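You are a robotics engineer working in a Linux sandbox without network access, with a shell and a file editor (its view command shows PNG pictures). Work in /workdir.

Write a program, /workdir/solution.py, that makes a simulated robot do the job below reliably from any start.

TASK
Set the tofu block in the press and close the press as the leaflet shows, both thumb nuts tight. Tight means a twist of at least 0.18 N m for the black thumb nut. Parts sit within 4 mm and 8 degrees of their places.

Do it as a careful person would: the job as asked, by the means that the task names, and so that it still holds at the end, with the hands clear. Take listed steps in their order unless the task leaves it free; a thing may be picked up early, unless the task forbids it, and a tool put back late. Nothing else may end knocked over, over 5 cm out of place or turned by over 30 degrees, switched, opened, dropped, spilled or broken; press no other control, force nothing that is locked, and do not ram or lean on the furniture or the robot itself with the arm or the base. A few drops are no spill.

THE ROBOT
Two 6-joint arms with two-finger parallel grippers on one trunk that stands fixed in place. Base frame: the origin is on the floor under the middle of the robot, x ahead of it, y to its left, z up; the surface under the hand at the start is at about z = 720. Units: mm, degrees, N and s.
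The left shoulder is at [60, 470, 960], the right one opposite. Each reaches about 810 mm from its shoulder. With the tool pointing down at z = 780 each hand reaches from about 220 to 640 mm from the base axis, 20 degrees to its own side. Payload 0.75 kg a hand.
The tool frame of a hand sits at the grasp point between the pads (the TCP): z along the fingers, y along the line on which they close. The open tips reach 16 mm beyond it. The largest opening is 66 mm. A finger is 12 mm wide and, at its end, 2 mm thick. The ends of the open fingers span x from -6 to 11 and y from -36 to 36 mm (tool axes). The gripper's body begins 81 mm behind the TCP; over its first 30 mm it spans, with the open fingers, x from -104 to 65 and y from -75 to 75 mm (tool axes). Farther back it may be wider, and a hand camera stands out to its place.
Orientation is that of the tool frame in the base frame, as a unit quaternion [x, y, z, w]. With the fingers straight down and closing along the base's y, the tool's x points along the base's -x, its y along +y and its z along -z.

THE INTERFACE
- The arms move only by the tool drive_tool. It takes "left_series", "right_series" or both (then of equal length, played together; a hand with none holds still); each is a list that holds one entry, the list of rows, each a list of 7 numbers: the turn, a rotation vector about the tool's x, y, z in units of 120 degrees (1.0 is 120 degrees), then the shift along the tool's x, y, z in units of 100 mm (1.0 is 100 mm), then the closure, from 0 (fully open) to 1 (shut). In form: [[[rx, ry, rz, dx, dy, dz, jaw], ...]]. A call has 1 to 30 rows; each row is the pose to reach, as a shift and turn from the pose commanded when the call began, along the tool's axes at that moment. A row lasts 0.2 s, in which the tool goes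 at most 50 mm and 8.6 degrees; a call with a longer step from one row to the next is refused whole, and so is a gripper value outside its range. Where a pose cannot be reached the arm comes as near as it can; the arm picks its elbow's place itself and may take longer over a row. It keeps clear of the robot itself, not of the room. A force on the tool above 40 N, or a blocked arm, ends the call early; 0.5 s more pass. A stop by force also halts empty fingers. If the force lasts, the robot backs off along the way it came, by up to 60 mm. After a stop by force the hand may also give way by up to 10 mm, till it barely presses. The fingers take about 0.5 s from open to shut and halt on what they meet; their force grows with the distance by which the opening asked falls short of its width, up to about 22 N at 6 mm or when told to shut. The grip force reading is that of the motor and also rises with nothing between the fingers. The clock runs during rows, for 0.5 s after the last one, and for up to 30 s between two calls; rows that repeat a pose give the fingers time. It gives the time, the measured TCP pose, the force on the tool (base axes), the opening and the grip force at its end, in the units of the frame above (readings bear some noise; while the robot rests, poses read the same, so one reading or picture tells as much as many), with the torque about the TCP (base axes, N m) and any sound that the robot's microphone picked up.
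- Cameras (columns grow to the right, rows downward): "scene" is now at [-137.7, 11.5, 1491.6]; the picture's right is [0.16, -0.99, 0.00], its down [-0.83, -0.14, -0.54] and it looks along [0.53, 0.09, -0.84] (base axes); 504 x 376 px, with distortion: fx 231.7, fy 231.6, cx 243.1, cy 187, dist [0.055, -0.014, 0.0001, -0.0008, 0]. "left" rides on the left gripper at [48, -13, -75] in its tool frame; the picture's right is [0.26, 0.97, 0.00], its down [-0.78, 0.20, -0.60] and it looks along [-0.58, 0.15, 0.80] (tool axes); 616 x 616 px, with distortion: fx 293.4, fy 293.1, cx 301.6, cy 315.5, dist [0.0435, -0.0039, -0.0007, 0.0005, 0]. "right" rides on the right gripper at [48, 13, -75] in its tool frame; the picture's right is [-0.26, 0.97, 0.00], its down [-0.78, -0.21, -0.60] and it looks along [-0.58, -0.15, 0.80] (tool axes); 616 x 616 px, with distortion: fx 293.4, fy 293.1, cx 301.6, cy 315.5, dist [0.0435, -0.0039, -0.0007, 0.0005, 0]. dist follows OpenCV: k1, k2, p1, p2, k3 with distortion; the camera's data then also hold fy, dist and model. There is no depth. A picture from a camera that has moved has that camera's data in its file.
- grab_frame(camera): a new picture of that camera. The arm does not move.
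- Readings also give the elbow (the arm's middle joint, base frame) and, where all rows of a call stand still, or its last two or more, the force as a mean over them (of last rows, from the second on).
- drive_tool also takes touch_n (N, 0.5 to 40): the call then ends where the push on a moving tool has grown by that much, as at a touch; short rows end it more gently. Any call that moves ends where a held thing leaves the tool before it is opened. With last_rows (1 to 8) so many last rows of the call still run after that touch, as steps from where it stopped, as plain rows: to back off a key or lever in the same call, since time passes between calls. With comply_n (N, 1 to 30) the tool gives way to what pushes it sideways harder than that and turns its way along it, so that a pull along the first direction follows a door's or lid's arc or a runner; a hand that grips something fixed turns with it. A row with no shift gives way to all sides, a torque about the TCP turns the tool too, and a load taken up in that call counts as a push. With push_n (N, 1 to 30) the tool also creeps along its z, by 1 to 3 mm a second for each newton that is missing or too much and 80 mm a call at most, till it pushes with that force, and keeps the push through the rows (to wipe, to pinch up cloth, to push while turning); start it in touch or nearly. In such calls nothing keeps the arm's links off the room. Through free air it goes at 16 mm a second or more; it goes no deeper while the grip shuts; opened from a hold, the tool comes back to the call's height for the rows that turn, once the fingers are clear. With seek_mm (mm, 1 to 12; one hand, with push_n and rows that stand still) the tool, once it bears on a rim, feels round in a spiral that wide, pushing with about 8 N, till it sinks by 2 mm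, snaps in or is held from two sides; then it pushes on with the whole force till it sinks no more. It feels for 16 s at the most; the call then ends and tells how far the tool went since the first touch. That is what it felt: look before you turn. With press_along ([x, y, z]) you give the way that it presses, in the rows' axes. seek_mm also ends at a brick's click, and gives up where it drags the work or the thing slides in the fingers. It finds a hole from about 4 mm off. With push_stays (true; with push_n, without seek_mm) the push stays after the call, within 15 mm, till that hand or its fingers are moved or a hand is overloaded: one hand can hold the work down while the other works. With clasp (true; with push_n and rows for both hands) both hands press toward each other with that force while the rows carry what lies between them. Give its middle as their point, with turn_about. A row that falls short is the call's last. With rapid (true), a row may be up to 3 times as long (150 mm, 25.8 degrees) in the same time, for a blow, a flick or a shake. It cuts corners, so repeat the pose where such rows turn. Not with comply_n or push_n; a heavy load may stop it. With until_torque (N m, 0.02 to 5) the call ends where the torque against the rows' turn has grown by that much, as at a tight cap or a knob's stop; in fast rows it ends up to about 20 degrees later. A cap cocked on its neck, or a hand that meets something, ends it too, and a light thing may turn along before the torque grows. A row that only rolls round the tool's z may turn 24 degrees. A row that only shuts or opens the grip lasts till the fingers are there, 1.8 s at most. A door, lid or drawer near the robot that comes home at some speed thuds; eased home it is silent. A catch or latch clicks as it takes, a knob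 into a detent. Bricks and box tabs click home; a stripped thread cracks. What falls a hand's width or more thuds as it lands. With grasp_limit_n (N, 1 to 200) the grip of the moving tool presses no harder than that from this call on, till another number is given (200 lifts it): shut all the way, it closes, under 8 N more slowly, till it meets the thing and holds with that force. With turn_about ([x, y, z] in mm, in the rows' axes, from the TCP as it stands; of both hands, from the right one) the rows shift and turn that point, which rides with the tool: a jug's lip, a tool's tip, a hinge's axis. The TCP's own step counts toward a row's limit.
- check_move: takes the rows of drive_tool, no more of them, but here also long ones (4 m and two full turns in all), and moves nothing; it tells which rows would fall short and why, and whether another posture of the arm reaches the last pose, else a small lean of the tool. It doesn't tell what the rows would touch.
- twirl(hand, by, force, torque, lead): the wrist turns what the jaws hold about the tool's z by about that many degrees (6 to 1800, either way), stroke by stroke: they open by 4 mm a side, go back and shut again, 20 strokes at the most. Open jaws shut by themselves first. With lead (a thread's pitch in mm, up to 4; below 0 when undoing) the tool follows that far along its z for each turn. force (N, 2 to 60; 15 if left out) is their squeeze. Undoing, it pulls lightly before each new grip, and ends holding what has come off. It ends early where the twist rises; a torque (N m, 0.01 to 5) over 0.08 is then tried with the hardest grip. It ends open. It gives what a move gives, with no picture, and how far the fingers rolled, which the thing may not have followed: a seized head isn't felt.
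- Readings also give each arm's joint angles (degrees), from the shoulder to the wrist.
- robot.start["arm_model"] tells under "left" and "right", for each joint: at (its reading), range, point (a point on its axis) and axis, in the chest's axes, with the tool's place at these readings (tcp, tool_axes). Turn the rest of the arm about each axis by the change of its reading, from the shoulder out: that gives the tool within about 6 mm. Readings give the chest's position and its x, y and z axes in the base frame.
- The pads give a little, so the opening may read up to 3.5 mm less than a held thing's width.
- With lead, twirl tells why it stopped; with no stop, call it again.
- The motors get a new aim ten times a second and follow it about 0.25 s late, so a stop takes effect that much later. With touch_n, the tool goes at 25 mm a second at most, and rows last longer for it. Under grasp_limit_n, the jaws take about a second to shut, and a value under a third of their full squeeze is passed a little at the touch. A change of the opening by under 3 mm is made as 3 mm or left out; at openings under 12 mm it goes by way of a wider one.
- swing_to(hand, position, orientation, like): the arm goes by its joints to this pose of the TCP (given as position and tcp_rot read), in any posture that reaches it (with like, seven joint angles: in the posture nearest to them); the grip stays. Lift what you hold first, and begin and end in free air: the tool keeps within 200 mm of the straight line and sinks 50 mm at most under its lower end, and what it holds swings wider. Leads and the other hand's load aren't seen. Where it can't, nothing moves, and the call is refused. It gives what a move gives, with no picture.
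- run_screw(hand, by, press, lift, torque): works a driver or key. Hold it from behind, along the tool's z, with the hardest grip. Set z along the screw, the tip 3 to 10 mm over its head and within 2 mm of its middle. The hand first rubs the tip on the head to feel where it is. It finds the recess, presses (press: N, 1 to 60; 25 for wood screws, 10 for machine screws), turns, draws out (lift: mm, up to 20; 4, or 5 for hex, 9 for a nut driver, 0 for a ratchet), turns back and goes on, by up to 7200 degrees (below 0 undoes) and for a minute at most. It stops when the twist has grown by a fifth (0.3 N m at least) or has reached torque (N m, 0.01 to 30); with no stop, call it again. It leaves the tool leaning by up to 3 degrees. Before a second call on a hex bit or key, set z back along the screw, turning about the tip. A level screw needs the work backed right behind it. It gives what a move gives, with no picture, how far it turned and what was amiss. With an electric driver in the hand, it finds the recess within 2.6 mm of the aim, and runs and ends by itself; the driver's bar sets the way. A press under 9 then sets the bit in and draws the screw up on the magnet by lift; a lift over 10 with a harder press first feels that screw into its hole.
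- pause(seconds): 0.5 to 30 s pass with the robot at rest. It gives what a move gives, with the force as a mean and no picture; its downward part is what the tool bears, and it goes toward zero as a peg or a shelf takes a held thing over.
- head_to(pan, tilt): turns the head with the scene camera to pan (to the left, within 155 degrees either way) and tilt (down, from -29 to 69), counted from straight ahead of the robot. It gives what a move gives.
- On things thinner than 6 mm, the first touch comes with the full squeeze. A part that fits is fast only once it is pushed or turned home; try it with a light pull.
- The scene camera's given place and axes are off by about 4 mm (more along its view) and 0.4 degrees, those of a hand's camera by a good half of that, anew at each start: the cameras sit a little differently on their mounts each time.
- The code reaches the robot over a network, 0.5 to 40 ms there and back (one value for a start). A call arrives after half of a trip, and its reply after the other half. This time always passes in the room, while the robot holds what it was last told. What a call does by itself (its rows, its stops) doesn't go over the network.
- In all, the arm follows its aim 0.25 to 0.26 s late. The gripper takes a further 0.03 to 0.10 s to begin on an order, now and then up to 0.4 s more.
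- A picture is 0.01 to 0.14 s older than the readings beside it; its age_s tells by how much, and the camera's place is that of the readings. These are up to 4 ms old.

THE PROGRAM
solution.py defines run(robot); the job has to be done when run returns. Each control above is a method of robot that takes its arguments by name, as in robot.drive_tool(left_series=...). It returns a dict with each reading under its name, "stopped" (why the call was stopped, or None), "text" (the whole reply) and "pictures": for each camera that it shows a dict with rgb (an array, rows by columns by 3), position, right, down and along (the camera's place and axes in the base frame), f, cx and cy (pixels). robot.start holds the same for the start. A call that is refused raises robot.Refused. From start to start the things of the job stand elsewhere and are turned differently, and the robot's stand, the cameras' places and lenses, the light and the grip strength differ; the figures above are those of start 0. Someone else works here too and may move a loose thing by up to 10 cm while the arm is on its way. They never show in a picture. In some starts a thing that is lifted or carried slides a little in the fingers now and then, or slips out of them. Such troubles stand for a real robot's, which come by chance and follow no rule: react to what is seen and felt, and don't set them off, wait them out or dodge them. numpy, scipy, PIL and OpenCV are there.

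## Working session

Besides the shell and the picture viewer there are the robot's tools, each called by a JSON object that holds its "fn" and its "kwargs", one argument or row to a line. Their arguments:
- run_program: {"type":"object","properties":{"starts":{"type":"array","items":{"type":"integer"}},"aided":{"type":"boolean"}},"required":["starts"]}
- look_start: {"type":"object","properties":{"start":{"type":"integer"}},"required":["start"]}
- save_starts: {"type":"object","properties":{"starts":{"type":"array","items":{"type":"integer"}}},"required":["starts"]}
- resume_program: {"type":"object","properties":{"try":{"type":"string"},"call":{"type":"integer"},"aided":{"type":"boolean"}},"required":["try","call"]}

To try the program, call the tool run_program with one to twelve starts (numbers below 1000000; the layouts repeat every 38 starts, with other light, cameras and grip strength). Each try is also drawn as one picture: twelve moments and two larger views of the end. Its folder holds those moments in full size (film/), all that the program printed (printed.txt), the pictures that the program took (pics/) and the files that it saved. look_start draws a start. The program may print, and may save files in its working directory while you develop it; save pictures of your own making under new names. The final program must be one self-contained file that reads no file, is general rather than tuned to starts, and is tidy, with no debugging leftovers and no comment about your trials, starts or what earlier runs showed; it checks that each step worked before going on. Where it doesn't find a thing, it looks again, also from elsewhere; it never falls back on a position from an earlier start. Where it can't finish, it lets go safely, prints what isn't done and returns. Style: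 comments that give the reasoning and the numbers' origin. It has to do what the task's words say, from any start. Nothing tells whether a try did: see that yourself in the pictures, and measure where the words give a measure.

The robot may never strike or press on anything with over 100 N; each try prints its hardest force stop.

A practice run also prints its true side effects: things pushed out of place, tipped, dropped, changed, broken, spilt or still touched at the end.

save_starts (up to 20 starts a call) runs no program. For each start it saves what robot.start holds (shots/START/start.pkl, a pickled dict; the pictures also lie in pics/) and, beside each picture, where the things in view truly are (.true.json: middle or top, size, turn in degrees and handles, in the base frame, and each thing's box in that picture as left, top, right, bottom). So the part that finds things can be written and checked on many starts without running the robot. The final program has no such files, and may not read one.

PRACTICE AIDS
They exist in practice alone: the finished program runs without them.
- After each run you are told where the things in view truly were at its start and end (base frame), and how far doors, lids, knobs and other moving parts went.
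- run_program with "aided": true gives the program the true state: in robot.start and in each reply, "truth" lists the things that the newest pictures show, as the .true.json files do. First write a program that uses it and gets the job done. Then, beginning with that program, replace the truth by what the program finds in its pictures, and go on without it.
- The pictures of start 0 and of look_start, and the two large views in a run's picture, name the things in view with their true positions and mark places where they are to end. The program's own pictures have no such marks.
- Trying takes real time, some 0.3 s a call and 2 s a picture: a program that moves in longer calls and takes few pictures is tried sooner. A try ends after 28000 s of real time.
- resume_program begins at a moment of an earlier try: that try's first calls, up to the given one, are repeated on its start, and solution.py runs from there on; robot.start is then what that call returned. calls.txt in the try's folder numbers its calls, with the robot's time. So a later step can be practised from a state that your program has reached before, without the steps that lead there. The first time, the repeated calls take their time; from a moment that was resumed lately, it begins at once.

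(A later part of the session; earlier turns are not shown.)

```bash
cd /workdir; cat src/e_world.py
```

```text
# ---------------------------------------------------------------- where things and hands truly are

TABLE, BOARD_TOP = 720.0, 729.0
# Shape, and the turn after which the thing looks the same (0: any).
KINDS = {'board': (board_shape, 360), 'base': (base_shape, 180), 'bar': (bar_shape, 180), 'basket': (basket_shape, 180),
         'tofu': (tofu_shape, 180), 'plate': (plate_shape, 180), 'nut': (nut_shape, 60), 'collar': (collar_shape, 0)}

# The other ways in which a thing can lie on a flat top, as a turn about one of its axes.
LIES = {'bar': [('x', 90)], 'tofu': [('x', 90)], 'collar': [('x', 90)], 'basket': [('x', 90), ('y', 90), ('x', 180)],
        'plate': [('x', 135), ('y', 133), ('x', 180)], 'nut': [('y', 58), ('y', 90), ('y', 180)]}

# An arm's errors and their standard deviations: the joints' zeros, the part of these that changes
# from pose to pose, the sag under the arm's weight, and the camera's seat on the hand.
ZERO, SLACK, SAG, SEAT = slice(0, 6), slice(6, 12), slice(12, 18), slice(18, 24)
ARM_DOUBT = np.array([1, 1.5, 1.5, 2.5, 2.5, 2.5] + [0.12, 0.15, 0.2, 0.2, 0.2, 0.2]
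                     + [0, 0.5, 0.5, 0.5, 0.5, 0] + [2.5, 2, 3, 0.25, 0.25, 0.25])

# How far a load may shift and turn about the fingertips (tool axes): as the fingers shut on it,
# from one picture to the next, and when it slides. The flat pads leave it free in their plane, and give a little.
SEIZED, CARRIED, SLID = [1.5, 2, 1.5, 1.5, 3, 4], [0.5, 0.1, 0.5, 0.15, 1, 0.15], [5, 0.7, 5, 3.5, 10, 1.5]
PROPPED = [6, 6, 6, 10, 10, 10]                             # the doubt about a thing that may lean on something
TIP = np.array([2.0, 0, 15.75])                             # the middle between the fingertips


class Thing:
    def __init__(self, kind, first):
        self.kind, self.slot = kind, slice(first, first + 6)
        self.shape, self.period = KINDS[kind][0](), KINDS[kind][1]
        self.T = None                                       # pose in the parent's frame, once it is found
        self.parent = None                                  # None for the room, an arm, or another thing
        self.seen, self.matched = False, 0.0                # in the newest picture, and the share of its edges that matched
        self.sure = False                                   # a hand camera has confirmed it
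        self.tumbled = False                                # it may lie anyhow, not only upright
        self.post = None                                    # once it is in the press: -1 or 1 on a post, else 0
        self.came_from = self.bound_for = None              # where it was last taken up, and where it was to go
        self.width = 0                                      # where it was last gripped
        self.twists = []                                    # what a nut has withstood, step by step (N m)

    def proof(self):
        """The share of its edges that must match: more at first sight than where it is known or was
        put. The tofu's bare outline all but fits the basket, too."""
        return 0.62 if self.sure or self.parent else 0.85 if self.kind == 'tofu' else 0.72

    def lying(self, R):
        """Its pose when turned by R, with its middle over the origin and its lowest point at height 0."""
        points = self.shape.cloud @ R.T
        return pose(-np.r_[(points.min(0) + points.max(0))[:2] / 2, points[:, 2].min()], R)


class World:
    """A Kalman filter over the arms' errors and the things' poses, fed by the hand cameras."""

    def __init__(self, robot):
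        self.robot = robot
        self.left, self.right = self.arms = [Arm(robot, 'left'), Arm(robot, 'right')]
        kinds = ['base', 'board', 'bar', 'plate', 'tofu', 'basket', 'nut', 'nut', 'collar', 'collar']
        self.things = [Thing(kind, 48 + 6 * n) for n, kind in enumerate(kinds)]
        self.base, self.board, self.bar, self.plate, self.tofu, self.basket = self.things[:6]
        self.nuts, self.collars = self.things[6:8], self.things[8:]
        self.x = np.zeros(48 + 6 * len(kinds))
        self.P = np.diag(np.r_[ARM_DOUBT, ARM_DOUBT, np.zeros(6 * len(kinds))] ** 2)
        for n, arm in enumerate(self.arms):
            data = robot.start['pictures'][arm.side]
            axes = Rotation.from_matrix(np.c_[data['right'], data['down'], data['along']]).as_matrix()
            arm.slot, arm.looked_from = slice(24 * n, 24 * n + 24), arm.q
            arm.seat = inv(forward(arm.side, arm.q)) @ pose(data['position'], axes)

    # -- poses

    def joint_error(self, arm, q, x=None):
        e = (self.x if x is None else x)[arm.slot]
        return e[ZERO] + e[SLACK] + e[SAG] * gravity(q)

    def tool(self, arm, x=None):
        return forward(arm.side, arm.q + self.joint_error(arm, arm.q, x))

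    def camera(self, arm, x=None):
        return self.tool(arm, x) @ from_six((self.x if x is None else x)[arm.slot][SEAT]) @ arm.seat

    def where(self, body, x=None):
        if body is None or isinstance(body, Arm):
            return np.eye(4) if body is None else self.tool(body, x)
        return self.where(body.parent, x) @ body.T @ from_six((self.x if x is None else x)[body.slot])

    def known(self):
        return [thing for thing in self.things if thing.T is not None]

    def put(self, thing, T, doubt, parent=None):
        """Start anew on a thing: it is at T in the room, give or take doubt, and moves with parent."""
        thing.parent, thing.T = parent, inv(self.where(parent)) @ T
        self.x[thing.slot], self.P[thing.slot], self.P[:, thing.slot] = 0, 0, 0
        self.loosen(thing, doubt)

    def loosen(self, thing, doubt):
        self.P[thing.slot, thing.slot] += np.diag(np.square(doubt, dtype=float))

    def slide(self, load, doubt):
        about = inv(load.T) @ pose(TIP)
        rate = slopes(lambda v: to_six(about @ from_six(v) @ inv(about)), np.zeros(6)) * doubt
        self.P[load.slot, load.slot] += rate @ rate.T

    # -- the filter

    def linear(self, arm, body):
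        """A body's pose in an arm's camera, how that changes with the filter's state, and its covariance."""
        T = inv(self.camera(arm)) @ self.where(body)
        used, link = set(range(arm.slot.start, arm.slot.stop)), body
        while link is not None:
            used |= set(range(link.slot.start, link.slot.stop))
            link = None if isinstance(link, Arm) else link.parent
        rate = np.zeros((6, len(self.x)))
        for k in used:
            x = self.x.copy()
            x[k] += 0.01
            rate[:, k] = to_six(inv(T) @ inv(self.camera(arm, x)) @ self.where(body, x)) / 0.01
        return T, rate, rate @ self.P @ rate.T + 1e-6 * np.eye(6)

    def measure(self, picture, arm, body, shape, start=None, least=0.62):
        """Fit a body in the picture. If its edges match, and the pose is a likely one, learn from it."""
        expected, rate, spread = self.linear(arm, body)
        result = picture.match(shape, expected, spread) if start is None else picture.fit(shape, expected, spread, start, (5, 4, 3, 2))
        if result is None:
            return False
        T, information, matched = result
        change = to_six(inv(expected) @ T)
        if body in self.things:
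            # A thing has much the same outline either way up. The tofu's edges are too faint for this test.
            if body.tumbled and body.parent not in self.arms and body is not self.tofu:
                matched -= max(0, picture.strays(shape, T) - 0.3)
            body.matched = matched
        if matched < least or change @ np.linalg.solve(spread, change) > 40:
            return False
        before = self.x.copy()
        for again in range(3):
            self.x = before + self.P @ rate.T @ np.linalg.solve(spread, change + rate @ (self.x - before))
            if np.abs(change).max() < 1.5:
                break
            expected, rate, spread = self.linear(arm, body)
            change = to_six(inv(expected) @ T)
        gain = self.P @ rate.T
        self.P -= gain @ np.linalg.solve(np.eye(6) + information @ spread, information) @ gain.T
        self.P = (self.P + self.P.T) / 2
        for thing in self.known():
            thing.T = thing.T @ from_six(self.x[thing.slot])
            self.x[thing.slot] = 0
        return True

    def calibrate(self, arm, data):
        """Find the camera's seat from the outline of the open fingers."""
        picture, fingers = Picture(data), fingers_shape(arm.opening)
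        T = inv(self.camera(arm)) @ self.tool(arm)
        _, start = picture.scan(fingers, T, grid(span(7, 0.7), span(6, 0.7), span(9, 1), [0], [0], [0]), 2)
        return self.measure(picture, arm, arm, fingers, start, 0.8)

    def stage(self, picture, arm, thing, riders=True):
        """Tell the picture what may hide the thing, with or without what rides on it."""
        view = inv(self.camera(arm))
        picture.blocks = [(picture.fingers, view @ self.tool(arm))] + [
            (other.shape, view @ self.where(other)) for other in self.known()
            if (other.sure or other.parent) and other not in (thing, self.board) and (riders or other.parent is not thing)]

    def forget(self, arm):
        """Between pictures the arm's slack changes as far as the arm has moved. All else is let
        drift a little, so that the filter gets over a wrong match."""
        keep = 0.9 * np.exp(-np.abs(arm.q - arm.looked_from).max() / 25)
        arm.looked_from, (zero, slack) = arm.q, (np.arange(len(self.x))[arm.slot][part] for part in (ZERO, SLACK))
        self.x[slack] *= keep
        self.P[slack] *= keep
        self.P[:, slack] *= keep
        self.P[slack, slack] += (1 - keep ** 2) * ARM_DOUBT[SLACK] ** 2
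        self.P[zero, zero] += 0.02 ** 2
        for thing in self.known():
            thing.seen, thing.matched = False, 0.0
            if thing.parent is arm:
                self.slide(thing, CARRIED)
            else:
                self.loosen(thing, [0.1, 0.1, 0, 0, 0, 0.03])

    def shifted(self, picture, arm, thing):
        """Does the load or the base match clearly better if it is taken to have slid?"""
        kept = self.P.copy()
        if thing.parent is arm:
            self.slide(thing, SLID)
        else:
            self.loosen(thing, [3, 3, 0, 0, 0, 2])
        if self.measure(picture, arm, thing, thing.shape, least=max(0.62, thing.matched + 0.08)):
            return True
        self.P = kept
        return False

    def observe(self, arm, data):
        """Take in a picture: follow up all known things in it."""
        self.forget(arm)
        picture = Picture(data)
        picture.fingers = fingers_shape(arm.opening)
        for good in (0.85, 0):                              # the plain matches first: they steady the doubtful ones
            for thing in self.known():
                if not thing.seen and self.large(picture, thing, inv(self.camera(arm)) @ self.where(thing)):
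                    self.stage(picture, arm, thing)
                    watched = thing.parent is arm or (thing is self.base and thing.sure and thing.matched)
                    thing.seen = bool(not good and watched and self.shifted(picture, arm, thing)) or self.measure(
                        picture, arm, thing, thing.shape, least=max(good, thing.proof()))
                    thing.sure |= thing.seen
        return picture

    # -- finding things

    def resting(self, thing, place, yaw):
        """The poses in which a thing may lie about a place, each with its doubt."""
        x, y = place[:2]
        if thing is self.board:
            return [(flat(x, y, TABLE, yaw), [4, 4, 0.1, 0.02, 0.02, 1])]
        if thing is self.base:
            return [(flat(x, y, BOARD_TOP, yaw), [8, 8, 0.1, 0.03, 0.03, 8])]
        if thing is self.bar:                               # on its rests, or beside them
            return [(flat(x, y, BOARD_TOP + 9, yaw), [8, 8, 3, 0.5, 0.5, 8])]
        outward = -unit(slopes(lambda p: self.on_board(p[None]), place)[0])
        over = -self.on_board(place)
        radius = np.max(apply(flat(0, 0, 0, yaw), thing.shape.cloud[thing.shape.cloud[:, 2] < 3]) @ outward)
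        found = [(flat(x, y, z, yaw), [8, 8, 0.3, 0.2, 0.2, 8])
                 for z, fits in ((BOARD_TOP, over < 8), (TABLE, over > radius - 8)) if fits]
        if -8 < over < radius + 8:                          # tipped over the board's edge, with its rim on the table
            sine = (BOARD_TOP - TABLE) / (radius + np.clip(over, 3, radius))
            tipped = from_six(np.r_[x, y, TABLE + radius * sine, np.cross([0, 0, 1], outward) * np.degrees(np.arcsin(sine))])
            found.append((tipped @ flat(0, 0, 0, yaw), [8, 8, 3, 6, 6, 8]))
        return found

    def on_board(self, points):
        """How far points lie within the board's outline."""
        return np.min([340, 165] - np.abs(apply(inv(self.where(self.board)), points)[..., :2]), axis=-1)

    def blobs(self, picture, view, thing):
        """Places where a patch of the thing's size and colour stands out, each with how plainly."""
        core = thing.shape.high[1]
        radius = np.linalg.norm(thing.shape.high[:2]) if thing.period > 60 else core
        cell = 4.0 if radius > 90 else 2.5
        xs, ys = 430 + span(270, cell), span(300 if thing is self.base else 560, cell)
        points = level(grid(xs, ys), BOARD_TOP + min(thing.shape.high[2] / 2, 20))
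        seen = apply(view, points)
        pixels = picture.project(seen)
        valid = picture.inside(pixels)
        valid[valid] = picture.hidden(unit(seen[valid])) > np.linalg.norm(seen[valid], axis=1) + (-20 if thing.tumbled else 25)
        valid = cv2.erode(valid.reshape(len(xs), -1).astype(np.float32), np.ones((5, 5)))
        colour = cv2.remap(picture.feature(thing.shape.tone), pixels.reshape(len(xs), -1, 2).astype(np.float32), None, cv2.INTER_LINEAR)

        # Keep only what is narrower than the thing, with board and table each on its own level.
        square, parts = np.ones((2 * int((1.3 * core + 8) / cell) + 1,) * 2), [valid > 0]
        if self.board.T is not None:
            eye = inv(view)[:3, 3]
            inside = self.on_board(eye + (points - eye) * (BOARD_TOP - eye[2]) / (points[0, 2] - eye[2])).reshape(valid.shape)
            parts = [(valid > 0) & (inside > 0), (valid > 0) & (inside <= 0)]
        ground = [cv2.dilate(cv2.erode(np.where(part, cv2.GaussianBlur(colour, (0, 0), 1), 9), square), square) for part in parts]
        colour = np.select(parts, [np.maximum(colour - g, 0) for g in ground])
        x, y = np.meshgrid(span(1.2 * radius + 14, cell), span(1.2 * radius + 14, cell))
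        r = np.hypot(x, y)

        def mean(where):
            kernel = where.astype(np.float32) / where.sum()
            share = cv2.filter2D(valid, -1, kernel, borderType=cv2.BORDER_CONSTANT)
            return cv2.filter2D(colour * valid, -1, kernel, borderType=cv2.BORDER_CONSTANT) / (share + 1e-3), share

        # The patch must stand out from each side; a strip in the picture does so from two only.
        middle, share = mean(r <= core)
        ring = (r > 1.1 * radius + 4) & (r < 1.2 * radius + 14)
        sides = [mean(ring & (a > 2 * np.abs(b))) for a, b in ((x, y), (-x, y), (y, x), (-y, x))]
        score = (middle - np.max([value * (part > 0.2) for value, part in sides], axis=0)) * share * (share > 0.45)
        if self.board.T is not None:                        # the leaflet and other tables lie beyond these bounds
            own = apply(inv(self.where(self.board)), points)
            score *= np.all(np.abs(own[:, :2]) < [460, 190], axis=1).reshape(score.shape)
        peaks = (score == cv2.dilate(score, np.ones((13, 13)))) & (score > 0.015)
        return sorted(zip(score[peaks], points[peaks.ravel()]), key=lambda pair: -pair[0])[:4]

    def candidates(self, picture, view, thing):
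        """Score, pose and doubt of each place at which the picture seems to show a thing, the best first."""
        if thing is self.board:                             # the press stands on it, both along the table
            places, reach, size = [(1, self.where(self.base)[:3, 3])], 150, 150
            yaws = np.arange(-96, -83, 1)
        elif thing is self.base and thing.T is not None:    # it has been moved; its ends must not be mixed up
            places, reach, size = [(1, self.where(thing)[:3, 3])], 125, 230
            yaws = yaw_of(self.where(thing)) + span(60, 4)
        else:
            size = 2 * np.linalg.norm(thing.shape.high[:2])
            places, reach = self.blobs(picture, view, thing), 0.25 * size + 2
            yaws = np.arange(0, thing.period or 1, 5 if thing.period > 60 else 10)
        lies = [(np.eye(4), yaws)]
        if thing.tumbled:
            lies += [(thing.lying(turn(*lie)), yaws if lie[1] == 180 else range(0, 360, 10)) for lie in LIES[thing.kind]]
            reach += 5
        found = []
        for plain, place in places:
            pixel = np.linalg.norm(apply(view, place)) / picture.focal[0]
            blur = max(0.8, 0.02 * size / pixel)
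            shifts = span(reach, 1.2 * blur * pixel)
            moves = grid(shifts, shifts, [0], [0], [0], [0])
            for n, (lie, headings) in enumerate(lies):
                moves_along = moves @ np.kron(np.eye(2), lie[:3, :3])
                scans = [(*picture.scan(thing.shape, view @ T @ lie, moves_along, blur, plain=0.5 * thing.tumbled), doubt)
                         for yaw in headings for T, doubt in self.resting(thing, place, yaw)]
                score, T, doubt = max(scans, key=lambda scan: scan[0])
                if T is not None:
                    doubts = [doubt] * (n == 0) + [PROPPED] * thing.tumbled
                    found += [(score * plain / (plain + 0.3), inv(view) @ T, doubt) for doubt in doubts]
        return sorted(found, key=lambda candidate: -candidate[0])

    def overview(self, data):
        """Find what is missing in a picture of the head camera. That is too coarse for a fit, and
        its errors of place and axes shift all that it finds alike."""
        picture = Picture(data)
        view = inv(pose(data['position'], np.c_[data['right'], data['down'], data['along']]))
        common = np.zeros((len(self.x), 2))
        for thing in self.things:
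            if thing.T is None and (thing is self.base or self.base.T is not None):
                picture.blocks = [(other.shape, view @ self.where(other)) for other in self.known() if other is not self.board]
                for score, T, doubt in self.candidates(picture, view, thing):
                    # Both may look white, but the tofu's top is even, and the basket's is not.
                    rival = self.basket if picture.mottle(view @ T, 40) < 0.16 else self.tofu
                    if score > 0.07 and thing is not rival and not self.clashes(thing, T):
                        self.put(thing, T, [4, 4, *doubt[2:]])
                        common[thing.slot.start:thing.slot.start + 3] = T[:2, :3].T * [8, 6]
                        break
        self.P += common @ common.T

    def find(self, picture, arm, thing):
        """Search a hand camera's picture for a thing that isn't known, or isn't where it was. One
        that may lie anyhow half matches in several ways, so there the best match counts."""
        view, kept = inv(self.camera(arm)), (thing.T, thing.parent, thing.sure, thing.matched, self.P.copy())

        def guesses():
            if thing.post:                                  # on its post's axis, or else only nudged
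                yield self.where(thing), [0.2, 0.2, 3, 0.3, 0.3, 20], thing.parent
            elif thing.T is not None:
                upright = thing.parent is None and tilt_of(self.where(thing)) < 2
                yield self.where(thing), [5, 5, 0.3, 0.2, 0.2, 6] if upright else [5, 5, 3, 4, 4, 6], thing.parent
            self.stage(picture, arm, thing, riders=False)
            found = [(T, doubt) for score, T, doubt in self.candidates(picture, view, thing) if score > 0.05
                     and self.in_view(picture, thing, view @ T) > 0.6 and not any(other.sure for other in self.clashes(thing, T))]
            yield from [(inv(view) @ picture.climb(thing.shape, view @ T, doubt), [3] * 6, None) if doubt is PROPPED
                        else (T, doubt, None) for T, doubt in found[:10]]

        def attempt(guess, least):
            """Whether a guess holds, and its merit. One that is free to tilt has to match better."""
            self.put(thing, *guess)
            self.stage(picture, arm, thing)
            thing.sure, thing.matched, freedom = False, 0.0, 0.05 * (guess[1][3] > 2 and thing.tumbled)
            found, matched = self.measure(picture, arm, thing, thing.shape, least=max(least, thing.proof()) + freedom), thing.matched
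            if not found:
                thing.T, thing.parent, thing.sure, thing.matched, self.P = *kept[:4], kept[4].copy()
            return found, matched - freedom

        for guess in sorted(guesses(), key=lambda guess: attempt(guess, np.inf)[1])[-1:] if thing.tumbled else guesses():
            if attempt(guess, max(0.72, kept[3] + 0.05) if thing.seen else 0.72)[0]:
                thing.seen = thing.sure = True
                thing.post = thing.post if thing.parent else None
                for other in self.clashes(thing, self.where(thing)):
                    other.T = other.T if other.sure or other.parent or other is self.base else None
                return True
        return False

    def review(self, picture, arm):
        """Search the picture for all loose things that are missing, or not where or as it should show them."""
        for thing in self.things:
            if thing.parent in self.arms or (thing.sure and thing.post is not None) or (thing is not self.base and self.base.T is None):
                continue
            self.stage(picture, arm, thing, riders=False)
            T = None if thing.T is None or thing is self.board else inv(self.camera(arm)) @ self.where(thing)
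            due = T is not None and self.in_view(picture, thing, T) > 0.8
            if thing.seen:
                if thing.tumbled and due and thing.matched < 0.8:
                    self.find(picture, arm, thing)
            elif (due or not thing.sure) and not self.find(picture, arm, thing) and due and np.linalg.norm(T[:3, 3]) < 320:
                thing.T, thing.sure = thing.T if thing.sure or thing.parent or thing is self.base else None, False

    def large(self, picture, thing, T):
        """Does the thing, at the pose T in the camera, show large enough to be told?"""
        return thing.shape.high[1] * picture.focal[0] / np.linalg.norm(T[:3, 3]) > 7.5

    def in_view(self, picture, thing, T):
        """Share of a thing's top, at the pose T in the camera, that the picture would show."""
        shape = thing.shape
        points = apply(T, level(grid(*np.linspace(shape.low, shape.high, 7).T[:2]), min(shape.high[2], 30)))
        return self.large(picture, thing, T) * np.mean(picture.inside(picture.project(points))
                                                       & (picture.hidden(unit(points)) > np.linalg.norm(points, axis=1)))

    def clashes(self, thing, T):
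        """The known things in whose middle the thing would be at T."""
        def within(other):
            own = apply(inv(self.where(other)), T[:3, 3])
            return np.all(np.abs(own[:2]) < other.shape.high[:2] + 6) and -12 < own[2] < other.shape.high[2] - 3

        return [other for other in self.known() if self.board not in (thing, other) and thing not in (other, other.parent)
                and not (thing.tumbled and other is self.base) and within(other)]
```

```bash
cd /workdir; cat src/f_plan.py
```

```text
# ---------------------------------------------------------------- how to hold things, and where

REACH = 592                                                 # of the wrist; it leaves the elbow 25 degrees of bend

# The robot keeps its hands off its own body, which ends at this x below this z. Beside the fingers,
# the ends of their rail, the camera and the motor get there first. All as check_move tells it.
DECK_X, DECK_Z = 180, 842
OUTERMOST = np.r_[grid([-18, 6], [-76, 76], [-88, -130]), grid([64], [-13, 13], [-78]), grid([-111], [-12, 12], [-109, -150])]

WIDTH = {'base': 6, 'basket': 3, 'tofu': 56, 'plate': 16, 'bar': 30, 'collar': 24, 'nut': 31}       # between the pads

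# Where a thing that has tumbled can be pinched: a point, the axis along which the fingers close, the width there.
X, Y, Z = np.eye(3)
PINCHES = {'nut': [((0, 0, 13), turn('z', a) @ X, 35 if a % 60 else 31) for a in range(0, 180, 30)],
           'collar': [((0, 0, 5), turn('z', a) @ X, 24) for a in range(0, 180, 15)],
           'bar': [((0, 0, 6), Y, 30), ((0, 0, 6), Z, 12)],
           'tofu': [((0, 0, 18), Y, 56), ((0, 0, 18), Z, 36)],
           'plate': [((0, 0, 17), Y, 16), ((0, 0, 3), Y, 58)] + [(p, Z, 6) for p in grid([-38, 0, 38], [-20, 20], [3])],
           'basket': [(p, X, 3) for p in grid([-51.5, 51.5], [-18, 0, 18], [36])] + [(p, Y, 3) for p in grid([-28, 28], [-31.5, 31.5], [36])]
           + [(p, Z, 46) for p in grid([-34, 34], [-26, 26], [23])]}

# Height of each part's underside in the closed press: floor 7, basket's bottom 4, tofu 36,
# plate with rib 28, bar 12, collar 10. Then the height at which it first meets what guides it.
SEATS = {'basket': (7, 15), 'tofu': (11, 53), 'plate': (47, 53), 'bar': (75, POST_TOP), 'collar': (87, POST_TOP), 'nut': (97, POST_TOP)}

RESTS = rests_shape()
Route = namedtuple('Route', 'cost arm grip width end')


def opening_for(width):
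    return min(width + 20, 66)


@cache
def grips(kind):
    """Tool poses in a thing's frame, each with its cost, the cheapest first. The fingers may lean
    about the line on which they close, since the pads stay flat, best so that the camera comes to
    look from above. Leaning across that line is a last resort."""
    leans, slants = (0, 6, -6, 12, -12, 18, -18, 24, -24, 30, -30), (0, 6, -6)
    if kind == 'base':                                      # by the middle of a long rim, leaning clear of the posts
        spots = [((x, 56 * k, 9), a, k * (1 if a else -1) * slant, abs(x) / 3 + slant)
                 for x in (0, 12, -12) for k in (1, -1) for a in (0, 180) for slant in (12, 18, 24, 30)]
        leans, slants = (0, 6, -6), (0,)
    elif kind == 'basket':                                  # by a long wall, with most of it before the camera
        spots = [((32 * k, 31.5 * j, 27), 90 - 90 * k, 0, 0) for k in (1, -1) for j in (1, -1)]
    elif kind == 'bar':
        spots = [((x, 0, z), a, 0, abs(x) / 2.5 + 2 * z + 4) for x in (0, 12, -12, 24, -24) for z in (-2, 4) for a in (0, 180)]
    elif kind in ('tofu', 'plate'):                         # the tofu's fingers come to stand in the basket's slots
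        spots = [((0, 0, 15 if kind == 'tofu' else 10), a, 0, 0) for a in (0, 180)]
    else:                                                   # a nut where it is narrowest to the touch
        spots = [((0, 0, 6 if kind == 'nut' else 3.5), a, 0, 0) for a in range(0, 360, 60 if kind == 'nut' else 15)]
        slants = (0,)
    tip = TIP * [0, 1, 1] if kind == 'nut' else TIP         # a nut has to lie on the wrist's axis
    found = [(cost + abs(lean) + 0.35 * lean + 5 * abs(more),
              pose(point, turn('z', azimuth) @ turn('x', slant + more) @ turn('y', -lean) @ DOWN) @ pose(-tip))
             for point, azimuth, slant, cost in spots for lean in leans for more in slants]
    return sorted(found, key=lambda pair: pair[0])


def pinches(kind, T):
    """Tool poses in the frame of a thing that lies at T, each with a cost and the width: from above,
    leaning as far as a hand can over a top."""
    for point, axis, width in PINCHES[kind]:
        for y in (axis, -axis) * bool(abs(T[2, :3] @ axis) < 0.75):
            x = unit(np.cross(T[2, :3], y))
            for lean, depth in grid(span(48, 6), (7, 2)):
                G = pose(point, np.c_[x, y, np.cross(x, y)] @ turn('y', -lean)) @ pose(depth * Z - TIP)
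                yield 0.1 * lean + 7 - depth, G, width


def alike(thing, T):
    """The poses in which a thing looks as it does at T."""
    return [T @ flat(0, 0, 0, yaw) for yaw in range(0, 360, 15 if thing.period < 180 else 180)]


class Planner(World):
    """Chooses the arm, the grip and the places for each move."""

    failures = ()                                           # arm and tool pose at each end of the moves that went wrong

    def seat(self, thing, post=0):
        """Where a part belongs, with the base, and the basket within its play, where they are now."""
        T = self.where(self.base)
        if thing in (self.tofu, self.plate) and self.basket.parent is self.base:
            T = T @ flat(*np.clip(self.basket.T[:2, 3], -1.1, 1.1), 0, np.clip(wrap(yaw_of(self.basket.T), 180), -1.5, 1.5))
        return T @ pose((post * POST_X, 0, SEATS[thing.kind][0]))

    def loose(self):
        return [thing for thing in self.known() if thing.parent is None and thing not in (self.base, self.board)]

    def obstacles(self, but):
        return [(thing.shape, self.where(thing) if thing.post is None else self.seat(thing, thing.post))
                for thing in self.known() if thing is not but and thing is not self.board]

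    def strain(self, arm, T, width, obstacles):
        """Cost of having the open hand at T: for a stretched arm, a wrist near its stops, little
        room, and for having failed there before."""
        long, q = stretch(arm.side, T), backward(arm.side, T)
        if not 230 < long < REACH + 4 or abs(q[5]) > 158 or not 18 < q[4] < 120 or abs(q[3]) > 75:
            return np.inf
        hand, board = hand_shape(opening_for(width)), self.where(self.board)
        points = apply(inv(board) @ T, hand.cloud)
        under = np.where(np.all(np.abs(points[:, :2]) < [342, 167], axis=1), BOARD_TOP - TABLE, 0)
        if np.any(points[:, 2] < under + np.where(hand.cloud[:, 2] < -35, 5, 0.4)):
            return np.inf
        room = min(gap(hand, T, *other) for other in obstacles + [(RESTS, board)])
        room = min(room, np.min(205 + 0.25 * points[:, 2] - points[:, 1]))      # the leaflet leans back behind the board
        if T[0, 3] < 380:                                   # the robot goes by its readings, also on the way in
            outline = np.r_[OUTERMOST, hand.cloud[hand.cloud[:, 2] > -61]]
            x, _, z = apply(forward(arm.side, q - self.joint_error(arm, q)), np.r_[outline, outline - [0, 0, 80]]).T
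            room = min(room, np.min(x + 3 * np.maximum(z - DECK_Z, 0)) - DECK_X)
        if room < 1:
            return np.inf
        failed = sum(side == arm.side and np.all(np.abs(to_six(inv(T) @ U)) < [25, 25, 25, 9, 9, 9]) for side, U in self.failures)
        return (3 * max(0, 10 - room) + 15 * max(0, 2.5 - room) + max(0, long - 575) / 3 + 5 * max(0, long - REACH)
                + max(0, abs(q[5]) - 100) / 10 + 5 * failed)

    def route(self, thing, start, goal, upright=False, obstacles=None):
        """The best arm, grip and goal pose to take a thing from start to goal, with the cost; or None."""
        obstacles, best = self.obstacles(thing) if obstacles is None else obstacles, None
        goals = [goal] if thing is self.base else alike(thing, goal)

        def strain(arm, T, G):                              # a hand that holds the base must clear what stands on it
            riding = [(part.shape, T @ part.T) for part in self.known() if part.parent is thing]
            return self.strain(arm, T @ G, WIDTH[thing.kind], obstacles + riding + [(thing.shape, T)] * (thing is self.base))

        for arm in self.arms:
            if max(np.linalg.norm(T[:2, 3] - SHOULDER[arm.side][:2]) for T in (start, goal)) > 780:
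                continue
            for cost, G in grips(thing.kind):
                if best and cost >= best.cost or upright and cost > 0:
                    break
                ends = sorted((end for end in goals if stretch(arm.side, end @ G) < REACH + 4),
                              key=lambda end: abs(backward(arm.side, end @ G)[5]))
                cost += strain(arm, start, G) if ends else np.inf
                for end in ends[:12:1 + len(ends) // 8]:
                    if cost >= (best.cost if best else np.inf):
                        break
                    total = cost + strain(arm, end, G)
                    if total < (best.cost if best else np.inf):
                        best = Route(total, arm, G, WIDTH[thing.kind], end)
        return best

    def spaces(self, margin, taken):
        """Places on the board that keep a margin from its edge, and the room between each and some shapes."""
        places = apply(self.where(self.board), level(grid(span(340 - margin, 12), span(165 - margin, 12)), 9))
        beyond = [np.abs(apply(inv(T), places) - (s.low + s.high) / 2) - (s.high - s.low) / 2 for s, T in taken]
        return places, np.linalg.norm(np.maximum(beyond, 0)[..., :2], axis=2).min(0)

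    def stopover(self, thing, goal, reserved=()):
        """A route to another, free place from which the goal (if any) can be reached in one go.
        The reserved shapes are kept clear, too."""
        board, start = self.where(self.board), self.where(thing)
        if not self.route(thing, start, start):
            return None
        narrow = thing.shape.high[1]
        radius = np.linalg.norm(thing.shape.high[:2]) if thing.period > 60 else narrow
        taken = self.obstacles(thing) + list(reserved) + [(RESTS, board)]
        places, room = self.spaces(min(radius, narrow + 20) + 6, taken)

        def beyond(points, arm):
            return np.maximum(np.linalg.norm(points[..., :2] - SHOULDER[arm.side][:2], axis=-1) - 565, 0)

        far = np.linalg.norm(places - start[:3, 3], axis=1)
        cost = np.min([beyond(places, arm) + beyond(start[:3, 3], arm) for arm in self.arms], axis=0)
        if goal is not None:
            cost += 2 * np.min([beyond(places, arm) + beyond(goal[:3, 3], arm) for arm in self.arms], axis=0)
        cost += 2 * np.maximum(radius + 35 - room, 0) + 0.03 * far + np.where((room > narrow + 8) & (far > 30), 0, np.inf)
        if goal is not None and thing.period < 180 and self.bar.post is not None and thing.parent is None:
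            places = np.r_[places, apply(self.seat(self.bar), [(x, 0, 12) for x in (0, 22, -22)])]
            cost = np.r_[cost, [30, 31, 31]]                # both arms reach the middle of the fitted bar
        best = None
        for tried in range(30):
            k = cost.argmin()
            if cost[k] == np.inf or best and tried > 4:
                break
            cost[np.linalg.norm(places - places[k], axis=1) < 20] = np.inf
            for yaw in (0,) if thing.period < 180 else range(0, 180, 30):
                T = flat(*places[k], yaw_of(start) + yaw)
                if thing.period > 60 and min(gap(thing.shape, T, *other) for other in taken) < 10:
                    continue
                there = self.route(thing, start, T)
                onward = there and (goal is None or self.route(thing, there.end, goal, thing.kind == 'nut', taken[:-1]))
                if onward:
                    there = there._replace(cost=there.cost + (0 if goal is None else onward.cost))
                    best = there if not best or there.cost < best.cost else best
        return best

    def righting(self, thing):
        """A route that takes a tumbled thing to a roomy place and as near to upright as one grip can.
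        The hand leans one way to take it and the other way to set it down: a quarter turn at best."""
        start, obstacles, best = self.where(thing), self.obstacles(thing), None
        taken = obstacles + [(RESTS, self.where(self.board))]
        places, room = self.spaces(50, taken)
        options = []
        for cost, G, width in pinches(thing.kind, start):
            level_pose = turn('x', 180 * (len(LIES[thing.kind]) == 1 and G[2, 2] > 0))      # some have no wrong side up
            way = level_pose @ G[:3, 2]
            options.append((cost, np.degrees(np.arccos(-way[2])), unit(np.cross(Z, way)), level_pose, G, width))
        for arm in self.arms:
            comfort = (2 * np.maximum(110 - room, 0) + np.maximum(np.linalg.norm(places - SHOULDER[arm.side], axis=1) - 520, 0)
                       + np.maximum(340 - places[:, 0], 0) + 0.05 * np.linalg.norm(places - start[:3, 3], axis=1))
            place = places[comfort.argmin()]
            for cost, angle, axis, level_pose, G, width in sorted(options, key=lambda option: option[0] + 2 * max(option[1] - 46, 0)):
                cost += 0.1 * comfort.min()
                if best and cost + 2 * max(angle - 46, 0) >= best.cost:
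                    break
                cost += self.strain(arm, start @ G, width, obstacles + [(thing.shape, start)])
                for left, yaw in grid(np.unique(np.maximum(angle - np.array([46, 38, 25]), 0)), range(0, 360, 30)):
                    if cost + 2 * left >= (best.cost if best else np.inf):
                        break
                    end = flat(*place, yaw) @ thing.lying(from_six(np.r_[0, 0, 0, axis * left])[:3, :3] @ level_pose)
                    total = cost + 2 * left + self.strain(arm, end @ G, width, obstacles)
                    if total < (best.cost if best else np.inf) and min(gap(thing.shape, end, *other) for other in taken) > 10:
                        best = Route(total, arm, G, width, end)
        return best

    def workable(self, T, reach):
        """With the base at T, can upright hands set the tofu and turn both nuts, and can the bar get there?"""
        def within(arm, point):
            return stretch(arm.side, downward(apply(T, point), 0)) < reach

        def far(arm, U):
            return np.linalg.norm(U[:2, 3] - SHOULDER[arm.side][:2])

        return (all(any(within(arm, (x, 0, POST_TOP + 25)) for arm in self.arms) for x in (POST_X, -POST_X))
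                and (self.tofu.post is not None or any(within(arm, (0, 0, 45)) and far(arm, self.where(self.tofu)) < 690 for arm in self.arms))
                and (self.bar.post is not None or any(max(far(arm, T), far(arm, self.where(self.bar))) < reach + 90 for arm in self.arms)))

    def work_place(self):
        """The nearest workable place for the base, as a route, with the loose things that are in the way of it
        and the shapes that the base and the hand take on that way."""
        board, start = self.where(self.board), self.where(self.base)
        fixed = [(RESTS, board)] + [(self.bar.shape, self.where(self.bar))] * (self.bar.parent is None)
        loose = [thing for thing in self.loose() if thing is not self.bar]
        yaw = yaw_of(start) + wrap(yaw_of(board) - yaw_of(start), 180)
        goals = [flat(*place, yaw) for place in apply(board, level(grid(span(235, 8), span(104, 8)), 9))]
        goals = sorted((T for T in goals if self.workable(T, REACH - 9)), key=lambda T: np.linalg.norm(T[:3, 3] - start[:3, 3]))
        best = None
        for goal in goals[:60]:
            way = [flat(*(start[:3, 3] + f * (goal[:3, 3] - start[:3, 3])), yaw_of(start) + f * (yaw - yaw_of(start))) for f in (0.33, 0.67, 1)]
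            if min(gap(self.base.shape, T, *other) for T in way for other in fixed) < 10:
                continue
            route = self.route(self.base, start, goal, obstacles=fixed[1:])
            if route:
                swept = [(self.base.shape, T) for T in way] + [(hand_shape(opening_for(route.width)), T @ route.grip) for T in [start] + way]
                blocking = [thing for thing in loose if min(gap(thing.shape, self.where(thing), *s) for s in swept) < 9]
                cost = route.cost / 2 + np.linalg.norm(goal[:3, 3] - start[:3, 3]) + 60 * (len(blocking) + (self.tofu in blocking))
                if not best or cost < best[0]:
                    best = (cost, route, blocking, swept)
        return best and best[1:]
```

```bash
cd /workdir; cat src/g_move.py
```

```text
# ---------------------------------------------------------------- moving hands and things

SAFE = 900.0                                                # height of the TCP at which a load clears the posts


def raised(T, height):
    return pose((0, 0, height)) @ T


def parked(side):
    """Beside the board, out of the head camera's and the other hand's way."""
    return downward((300, 430 if side == 'left' else -430, 1000), 0)


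class Hands(Planner):
    """Moves that go by what the cameras have shown."""

    def load(self, arm):
        return next((thing for thing in self.known() if thing.parent is arm), None)

    def jostle(self):
        """A touch may have shifted the press, and its parts within their play."""
        self.loosen(self.base, [0.5, 0.5, 0, 0, 0, 0.2])
        for thing in self.known():
            if thing.parent is self.base:
                self.loosen(thing, [0.4, 0.4, 0.3, 0.3, 0.3, 0.3])

    def look(self, arm):
        data = self.robot.grab_frame(camera=arm.side)['pictures'][arm.side]
        squashed = self.tofu.parent is arm and self.tofu.width == 56
        self.tofu.shape = tofu_shape(min(56, arm.opening + 1) if squashed else 56)
        self.review(self.observe(arm, data), arm)

    def joints(self, arm, T, roll=0.0):
        """The readings at which the tool truly is at T."""
        true = backward(arm.side, within_reach(arm.side, T, 599), roll)
        return true - self.joint_error(arm, true - self.joint_error(arm, true))

    def go(self, arm, *poses, step=35.0):
        """Straight from pose to pose."""
        path = [arm.q]
        for T in poses:
            path += arm.line(path[-1], self.joints(arm, T), step)
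        arm.follow(path[1:])

    def clear(self, arm, start, goal):
        """Does a hand with its load pass all things on the way between two poses? It strays by up to 7 mm."""
        load = self.load(arm)
        path = arm.line(self.joints(arm, start), self.joints(arm, goal), 15)
        return all(gap(shape, forward(arm.side, q + self.joint_error(arm, q)) @ T, *other) > 14 for q in path
                   for shape, T in ((load.shape, load.T), (hand_shape(round(arm.opening)), np.eye(4)))
                   for other in self.obstacles(load) + [(RESTS, self.where(self.board))])

    def travel(self, arm, T):
        """Up, over all things and down to T; the other hand makes way first. A load is carried
        no higher than it must be, so that it would not fall far."""
        other = self.arms[arm is self.left]
        if np.linalg.norm(self.tool(other)[:3, 3] - parked(other.side)[:3, 3]) > 60:
            self.park(other)
        now = self.tool(arm)
        if np.linalg.norm(now[:2, 3] - T[:2, 3]) < 15 and np.linalg.norm(rotvec(inv(now) @ T)) < 12:
            return self.go(arm, T)
        for height in [*np.arange(min(now[2, 3], T[2, 3]), SAFE, 20)] * bool(self.load(arm)) + [SAFE]:
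            over = [raised(U, max(0, height - U[2, 3])) for U in (now, T)]
            if height == SAFE or self.clear(arm, *over):
                return self.go(arm, *over, T, step=25 if self.load(arm) else 40)

    def park(self, arm):
        now = self.tool(arm)
        self.go(arm, raised(now, max(0, SAFE + 30 - now[2, 3])), parked(arm.side), step=42)

    def sink(self, arm, goal, way=(0, 0, -1), step=3.5):
        """Come in slowly along a line through the goal: such a move ends within about 0.5 mm of the
        line, which no small correction would. Returns the fingertips' miss: beside the line, and short."""
        def miss():
            off = apply(goal, TIP) - apply(self.tool(arm), TIP)
            return np.linalg.norm(np.cross(off, way)), off @ way

        self.go(arm, pose(-np.array(way) * max(miss()[1] - 2, 7)) @ goal, goal, step=step)
        if miss()[1] > 2 and arm.push < 3.5:                # short, though nothing holds it up
            self.go(arm, pose(np.array(way) * miss()[1] / 2) @ goal, step=step)
        print('   sink', np.round(miss(), 2), arm.push)
        return miss()

    def holds(self, arm, thing):
        """Do the fingers stand and press as they should on that thing? The pads give by up to 3.5 mm."""
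        least = max(thing.width - (13 if thing is self.tofu else 4), 1)
        return not arm.lost and least < arm.opening < least + 10 and arm.squeeze > 2.5

    def pick(self, arm, thing, G, width):
        """Take a thing with the grip G. Tofu slides below 4 N and keeps a dent from 7 N on; under a
        limit of 7.7 the fingers shut slowly and come to press with about 5.5 N, once it has had time
        to give. The base is pinched aslant, so a hard grip would tip it."""
        planned, opening = self.where(thing) @ G, opening_for(width)
        points = apply(inv(G), thing.shape.cloud)
        depth = TIP[2] - points[np.all(np.abs(points[:, :2]) < [15, opening / 2 + 15], axis=1), 2].min()
        for move, height in ((self.travel, depth + 70), (partial(self.go, step=12), depth + 10)):
            move(arm, self.where(thing) @ G @ pose((0, 0, -height)))
            self.look(arm)
            change = to_six(inv(planned) @ self.where(thing) @ G) if thing.seen else None
            if change is None or np.linalg.norm(change[:3]) > 12 or np.linalg.norm(change[3:]) > 8:
                raise Setback('the %s is not as it was' % thing.kind)
            if abs(arm.opening - opening) > 3:
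                arm.grip(opening)
        goal = self.where(thing) @ G
        for _ in range(2):
            beside, short = self.sink(arm, goal, goal[:3, 2], 5)
            if beside < 2 and short < 3.5:
                break
        if short > 4.5:
            raise Setback('the fingers do not get round the %s' % thing.kind)
        thing.came_from = thing.bound_for = self.where(thing)
        arm.lost, thing.width = False, width
        self.put(thing, thing.came_from, [0.1] * 6, arm)
        self.slide(thing, SEIZED)
        arm.grip(0, *{'tofu': (7.7, 8), 'base': (6,)}.get(thing.kind, ()))
        print('   gripped', arm.opening, arm.squeeze)
        if not self.holds(arm, thing):
            raise Setback('the fingers have missed the %s' % thing.kind)

    def above(self, thing, goal):
        """How far the highest corner of a thing's underside is over its goal."""
        corners = level(rectangle(*thing.shape.high[:2] * (1 if thing.period > 60 else 0.5)), 0)
        return apply(inv(goal) @ self.where(thing), corners)[:, 2].max()

    def watch(self, arm, thing, support):
        """Look at the load and at what it is to be set on."""
        for _ in range(2):
            self.look(arm)
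            if thing.seen and (support is self.board or support.seen):
                return
        missed = support if thing.seen else thing
        missed.sure = False
        raise Setback('the %s is not where it was' % missed.kind)

    def hover(self, arm, thing, support, spot, height):
        """Bring the load to a height plumb over a spot, which is a pose in the support's frame."""
        for _ in range(2):
            self.go(arm, raised(self.where(support) @ spot, height) @ inv(thing.T), step=8)
            self.watch(arm, thing, support)
            if np.linalg.norm(self.offset(thing, support, spot)[:2]) < 3:
                break

    def offset(self, thing, support, spot):
        return (inv(self.where(support) @ spot) @ self.where(thing))[:3, 3]

    def lower(self, arm, thing, support, spot, height):
        self.sink(arm, raised(self.where(support) @ spot, height) @ inv(thing.T))
        self.jostle()
        self.watch(arm, thing, support)
        return self.above(thing, self.where(support) @ spot)

    def bring(self, arm, thing, support, spot, height):
        """Lift the load and carry it to a height over a spot."""
        thing.bound_for = self.where(support) @ spot
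        self.go(arm, raised(self.tool(arm), 30), step=8)
        self.look(arm)
        self.travel(arm, raised(self.where(support) @ spot, height) @ inv(thing.T))
        self.watch(arm, thing, support)

    def place(self, arm, thing, support, spot, entry=0):
        """Set the load on a spot; entry is the height over it at which it has to find its way in.
        The arm is soft, so it presses with a few newtons only where the load catches on an edge.
        Pictures tell least about the place along the press, so further tries are spread that way."""
        self.bring(arm, thing, support, spot, entry + 30)
        way = 0
        for shift in (0, 0.7, -1.5, 1.5, -3, 3):
            aim = pose((way * shift, 0, 0)) @ spot
            self.hover(arm, thing, support, aim, entry + 9)
            if entry > 10 and self.lower(arm, thing, support, aim, entry - 9) > entry - 2.5:
                continue
            if self.lower(arm, thing, support, aim, -1.5) < (3.5 if 0 < entry < 10 else 5):
                thing.tumbled = False
                return self.release(arm, thing, thing.bound_for[2, 3])
            way = way or -np.sign(self.offset(thing, support, pose(spot[:3, 3]))[0])
        raise Setback('the %s does not go home' % thing.kind)

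    def drag(self, arm, thing, support, spot):
        """Slide the load to a spot without lifting it. Its friction bends the arm by a centimetre or
        so, which the aim has to make up for."""
        goal, beyond = self.where(support) @ spot, np.array([0, 0, -1.0])
        for _ in range(4):
            self.go(arm, pose(beyond) @ goal @ inv(thing.T), step=6)
            miss = (goal - self.where(thing))[:3, 3] * [1, 1, 0]
            if np.linalg.norm(miss) < 3.5:
                break
            beyond += miss * min(1, 8 / np.linalg.norm(miss))
        arm.follow([arm.q])
        self.release(arm, thing, BOARD_TOP)
        if np.linalg.norm((self.where(thing) - thing.came_from)[:2, 3]) < 3:
            raise Setback('the %s does not slide' % thing.kind)

    def tip(self, arm, thing, support, spot):
        """Set the load down as it is turned at the spot, and let it topple the rest of the way."""
        thing.bound_for, thing.tumbled = self.where(support) @ spot, True
        self.go(arm, raised(self.tool(arm), 30), step=8)
        self.look(arm)
        self.travel(arm, raised(thing.bound_for, 30) @ inv(thing.T))
        self.look(arm)
        self.sink(arm, thing.bound_for @ inv(thing.T))
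        self.release(arm, thing, BOARD_TOP)

    def over_base(self, thing):
        return thing is not self.base and np.all(np.abs(self.offset(thing, self.base, np.eye(4))[:2]) < self.base.shape.high[:2])

    def release(self, arm, thing, height):
        """Let go of the load, which comes to lie about that high, then back off and look at it."""
        T = self.where(thing)
        if not self.over_base(thing):
            self.put(thing, *min(self.resting(thing, T[:3, 3], yaw_of(T)), key=lambda rest: abs(rest[0][2, 3] - height)))
        else:
            self.put(thing, flat(*T[:2, 3], height, yaw_of(T)), [1.2, 1.2, 0.6, 0.5, 0.5, 1.2], self.base)
        thing.sure = False
        arm.grip(max(opening_for(thing.width), min(arm.opening + 10, 66)))
        self.go(arm, self.tool(arm) @ pose((0, 0, -60)), step=15)
        arm.grip(66)
        self.look(arm)

    def put_back(self, arm, thing):
        """Get rid of a load after a setback: where it came from, unless it is no longer held."""
        thing.tumbled = thing is not self.base
        if not self.holds(arm, thing):
            below = [T[2, 3] for T in (thing.came_from, thing.bound_for) if np.linalg.norm((T - self.where(thing))[:2, 3]) < 8]
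            return self.release(arm, thing, min(below, default=BOARD_TOP + FLOOR * self.over_base(thing)))
        if thing is not self.base and np.linalg.norm(self.where(thing)[:3, 3] - thing.came_from[:3, 3]) > 3:
            self.travel(arm, raised(thing.came_from, 40) @ inv(thing.T))
            self.sink(arm, thing.came_from @ inv(thing.T), step=5)
        self.release(arm, thing, thing.came_from[2, 3])

    def peer(self, point, yaw=0):
        """Look at a point on the board from near by, with the nearer hand turned that far from its arm."""
        arm = min(self.arms, key=lambda arm: np.linalg.norm(point[:2] - SHOULDER[arm.side][:2]))
        outward = unit(point[:2] - SHOULDER[arm.side][:2])
        yaw += np.degrees(np.arctan2(outward[1], outward[0]))
        for lean in range(0, 46, 5):
            T = downward((*point[:2], BOARD_TOP), yaw, lean * outward) @ pose((0, 0, -185))
            T = raised(T, max(0, SAFE - T[2, 3]))
            if stretch(arm.side, T) < REACH:
                break
        self.travel(arm, T)
        self.look(arm)
```

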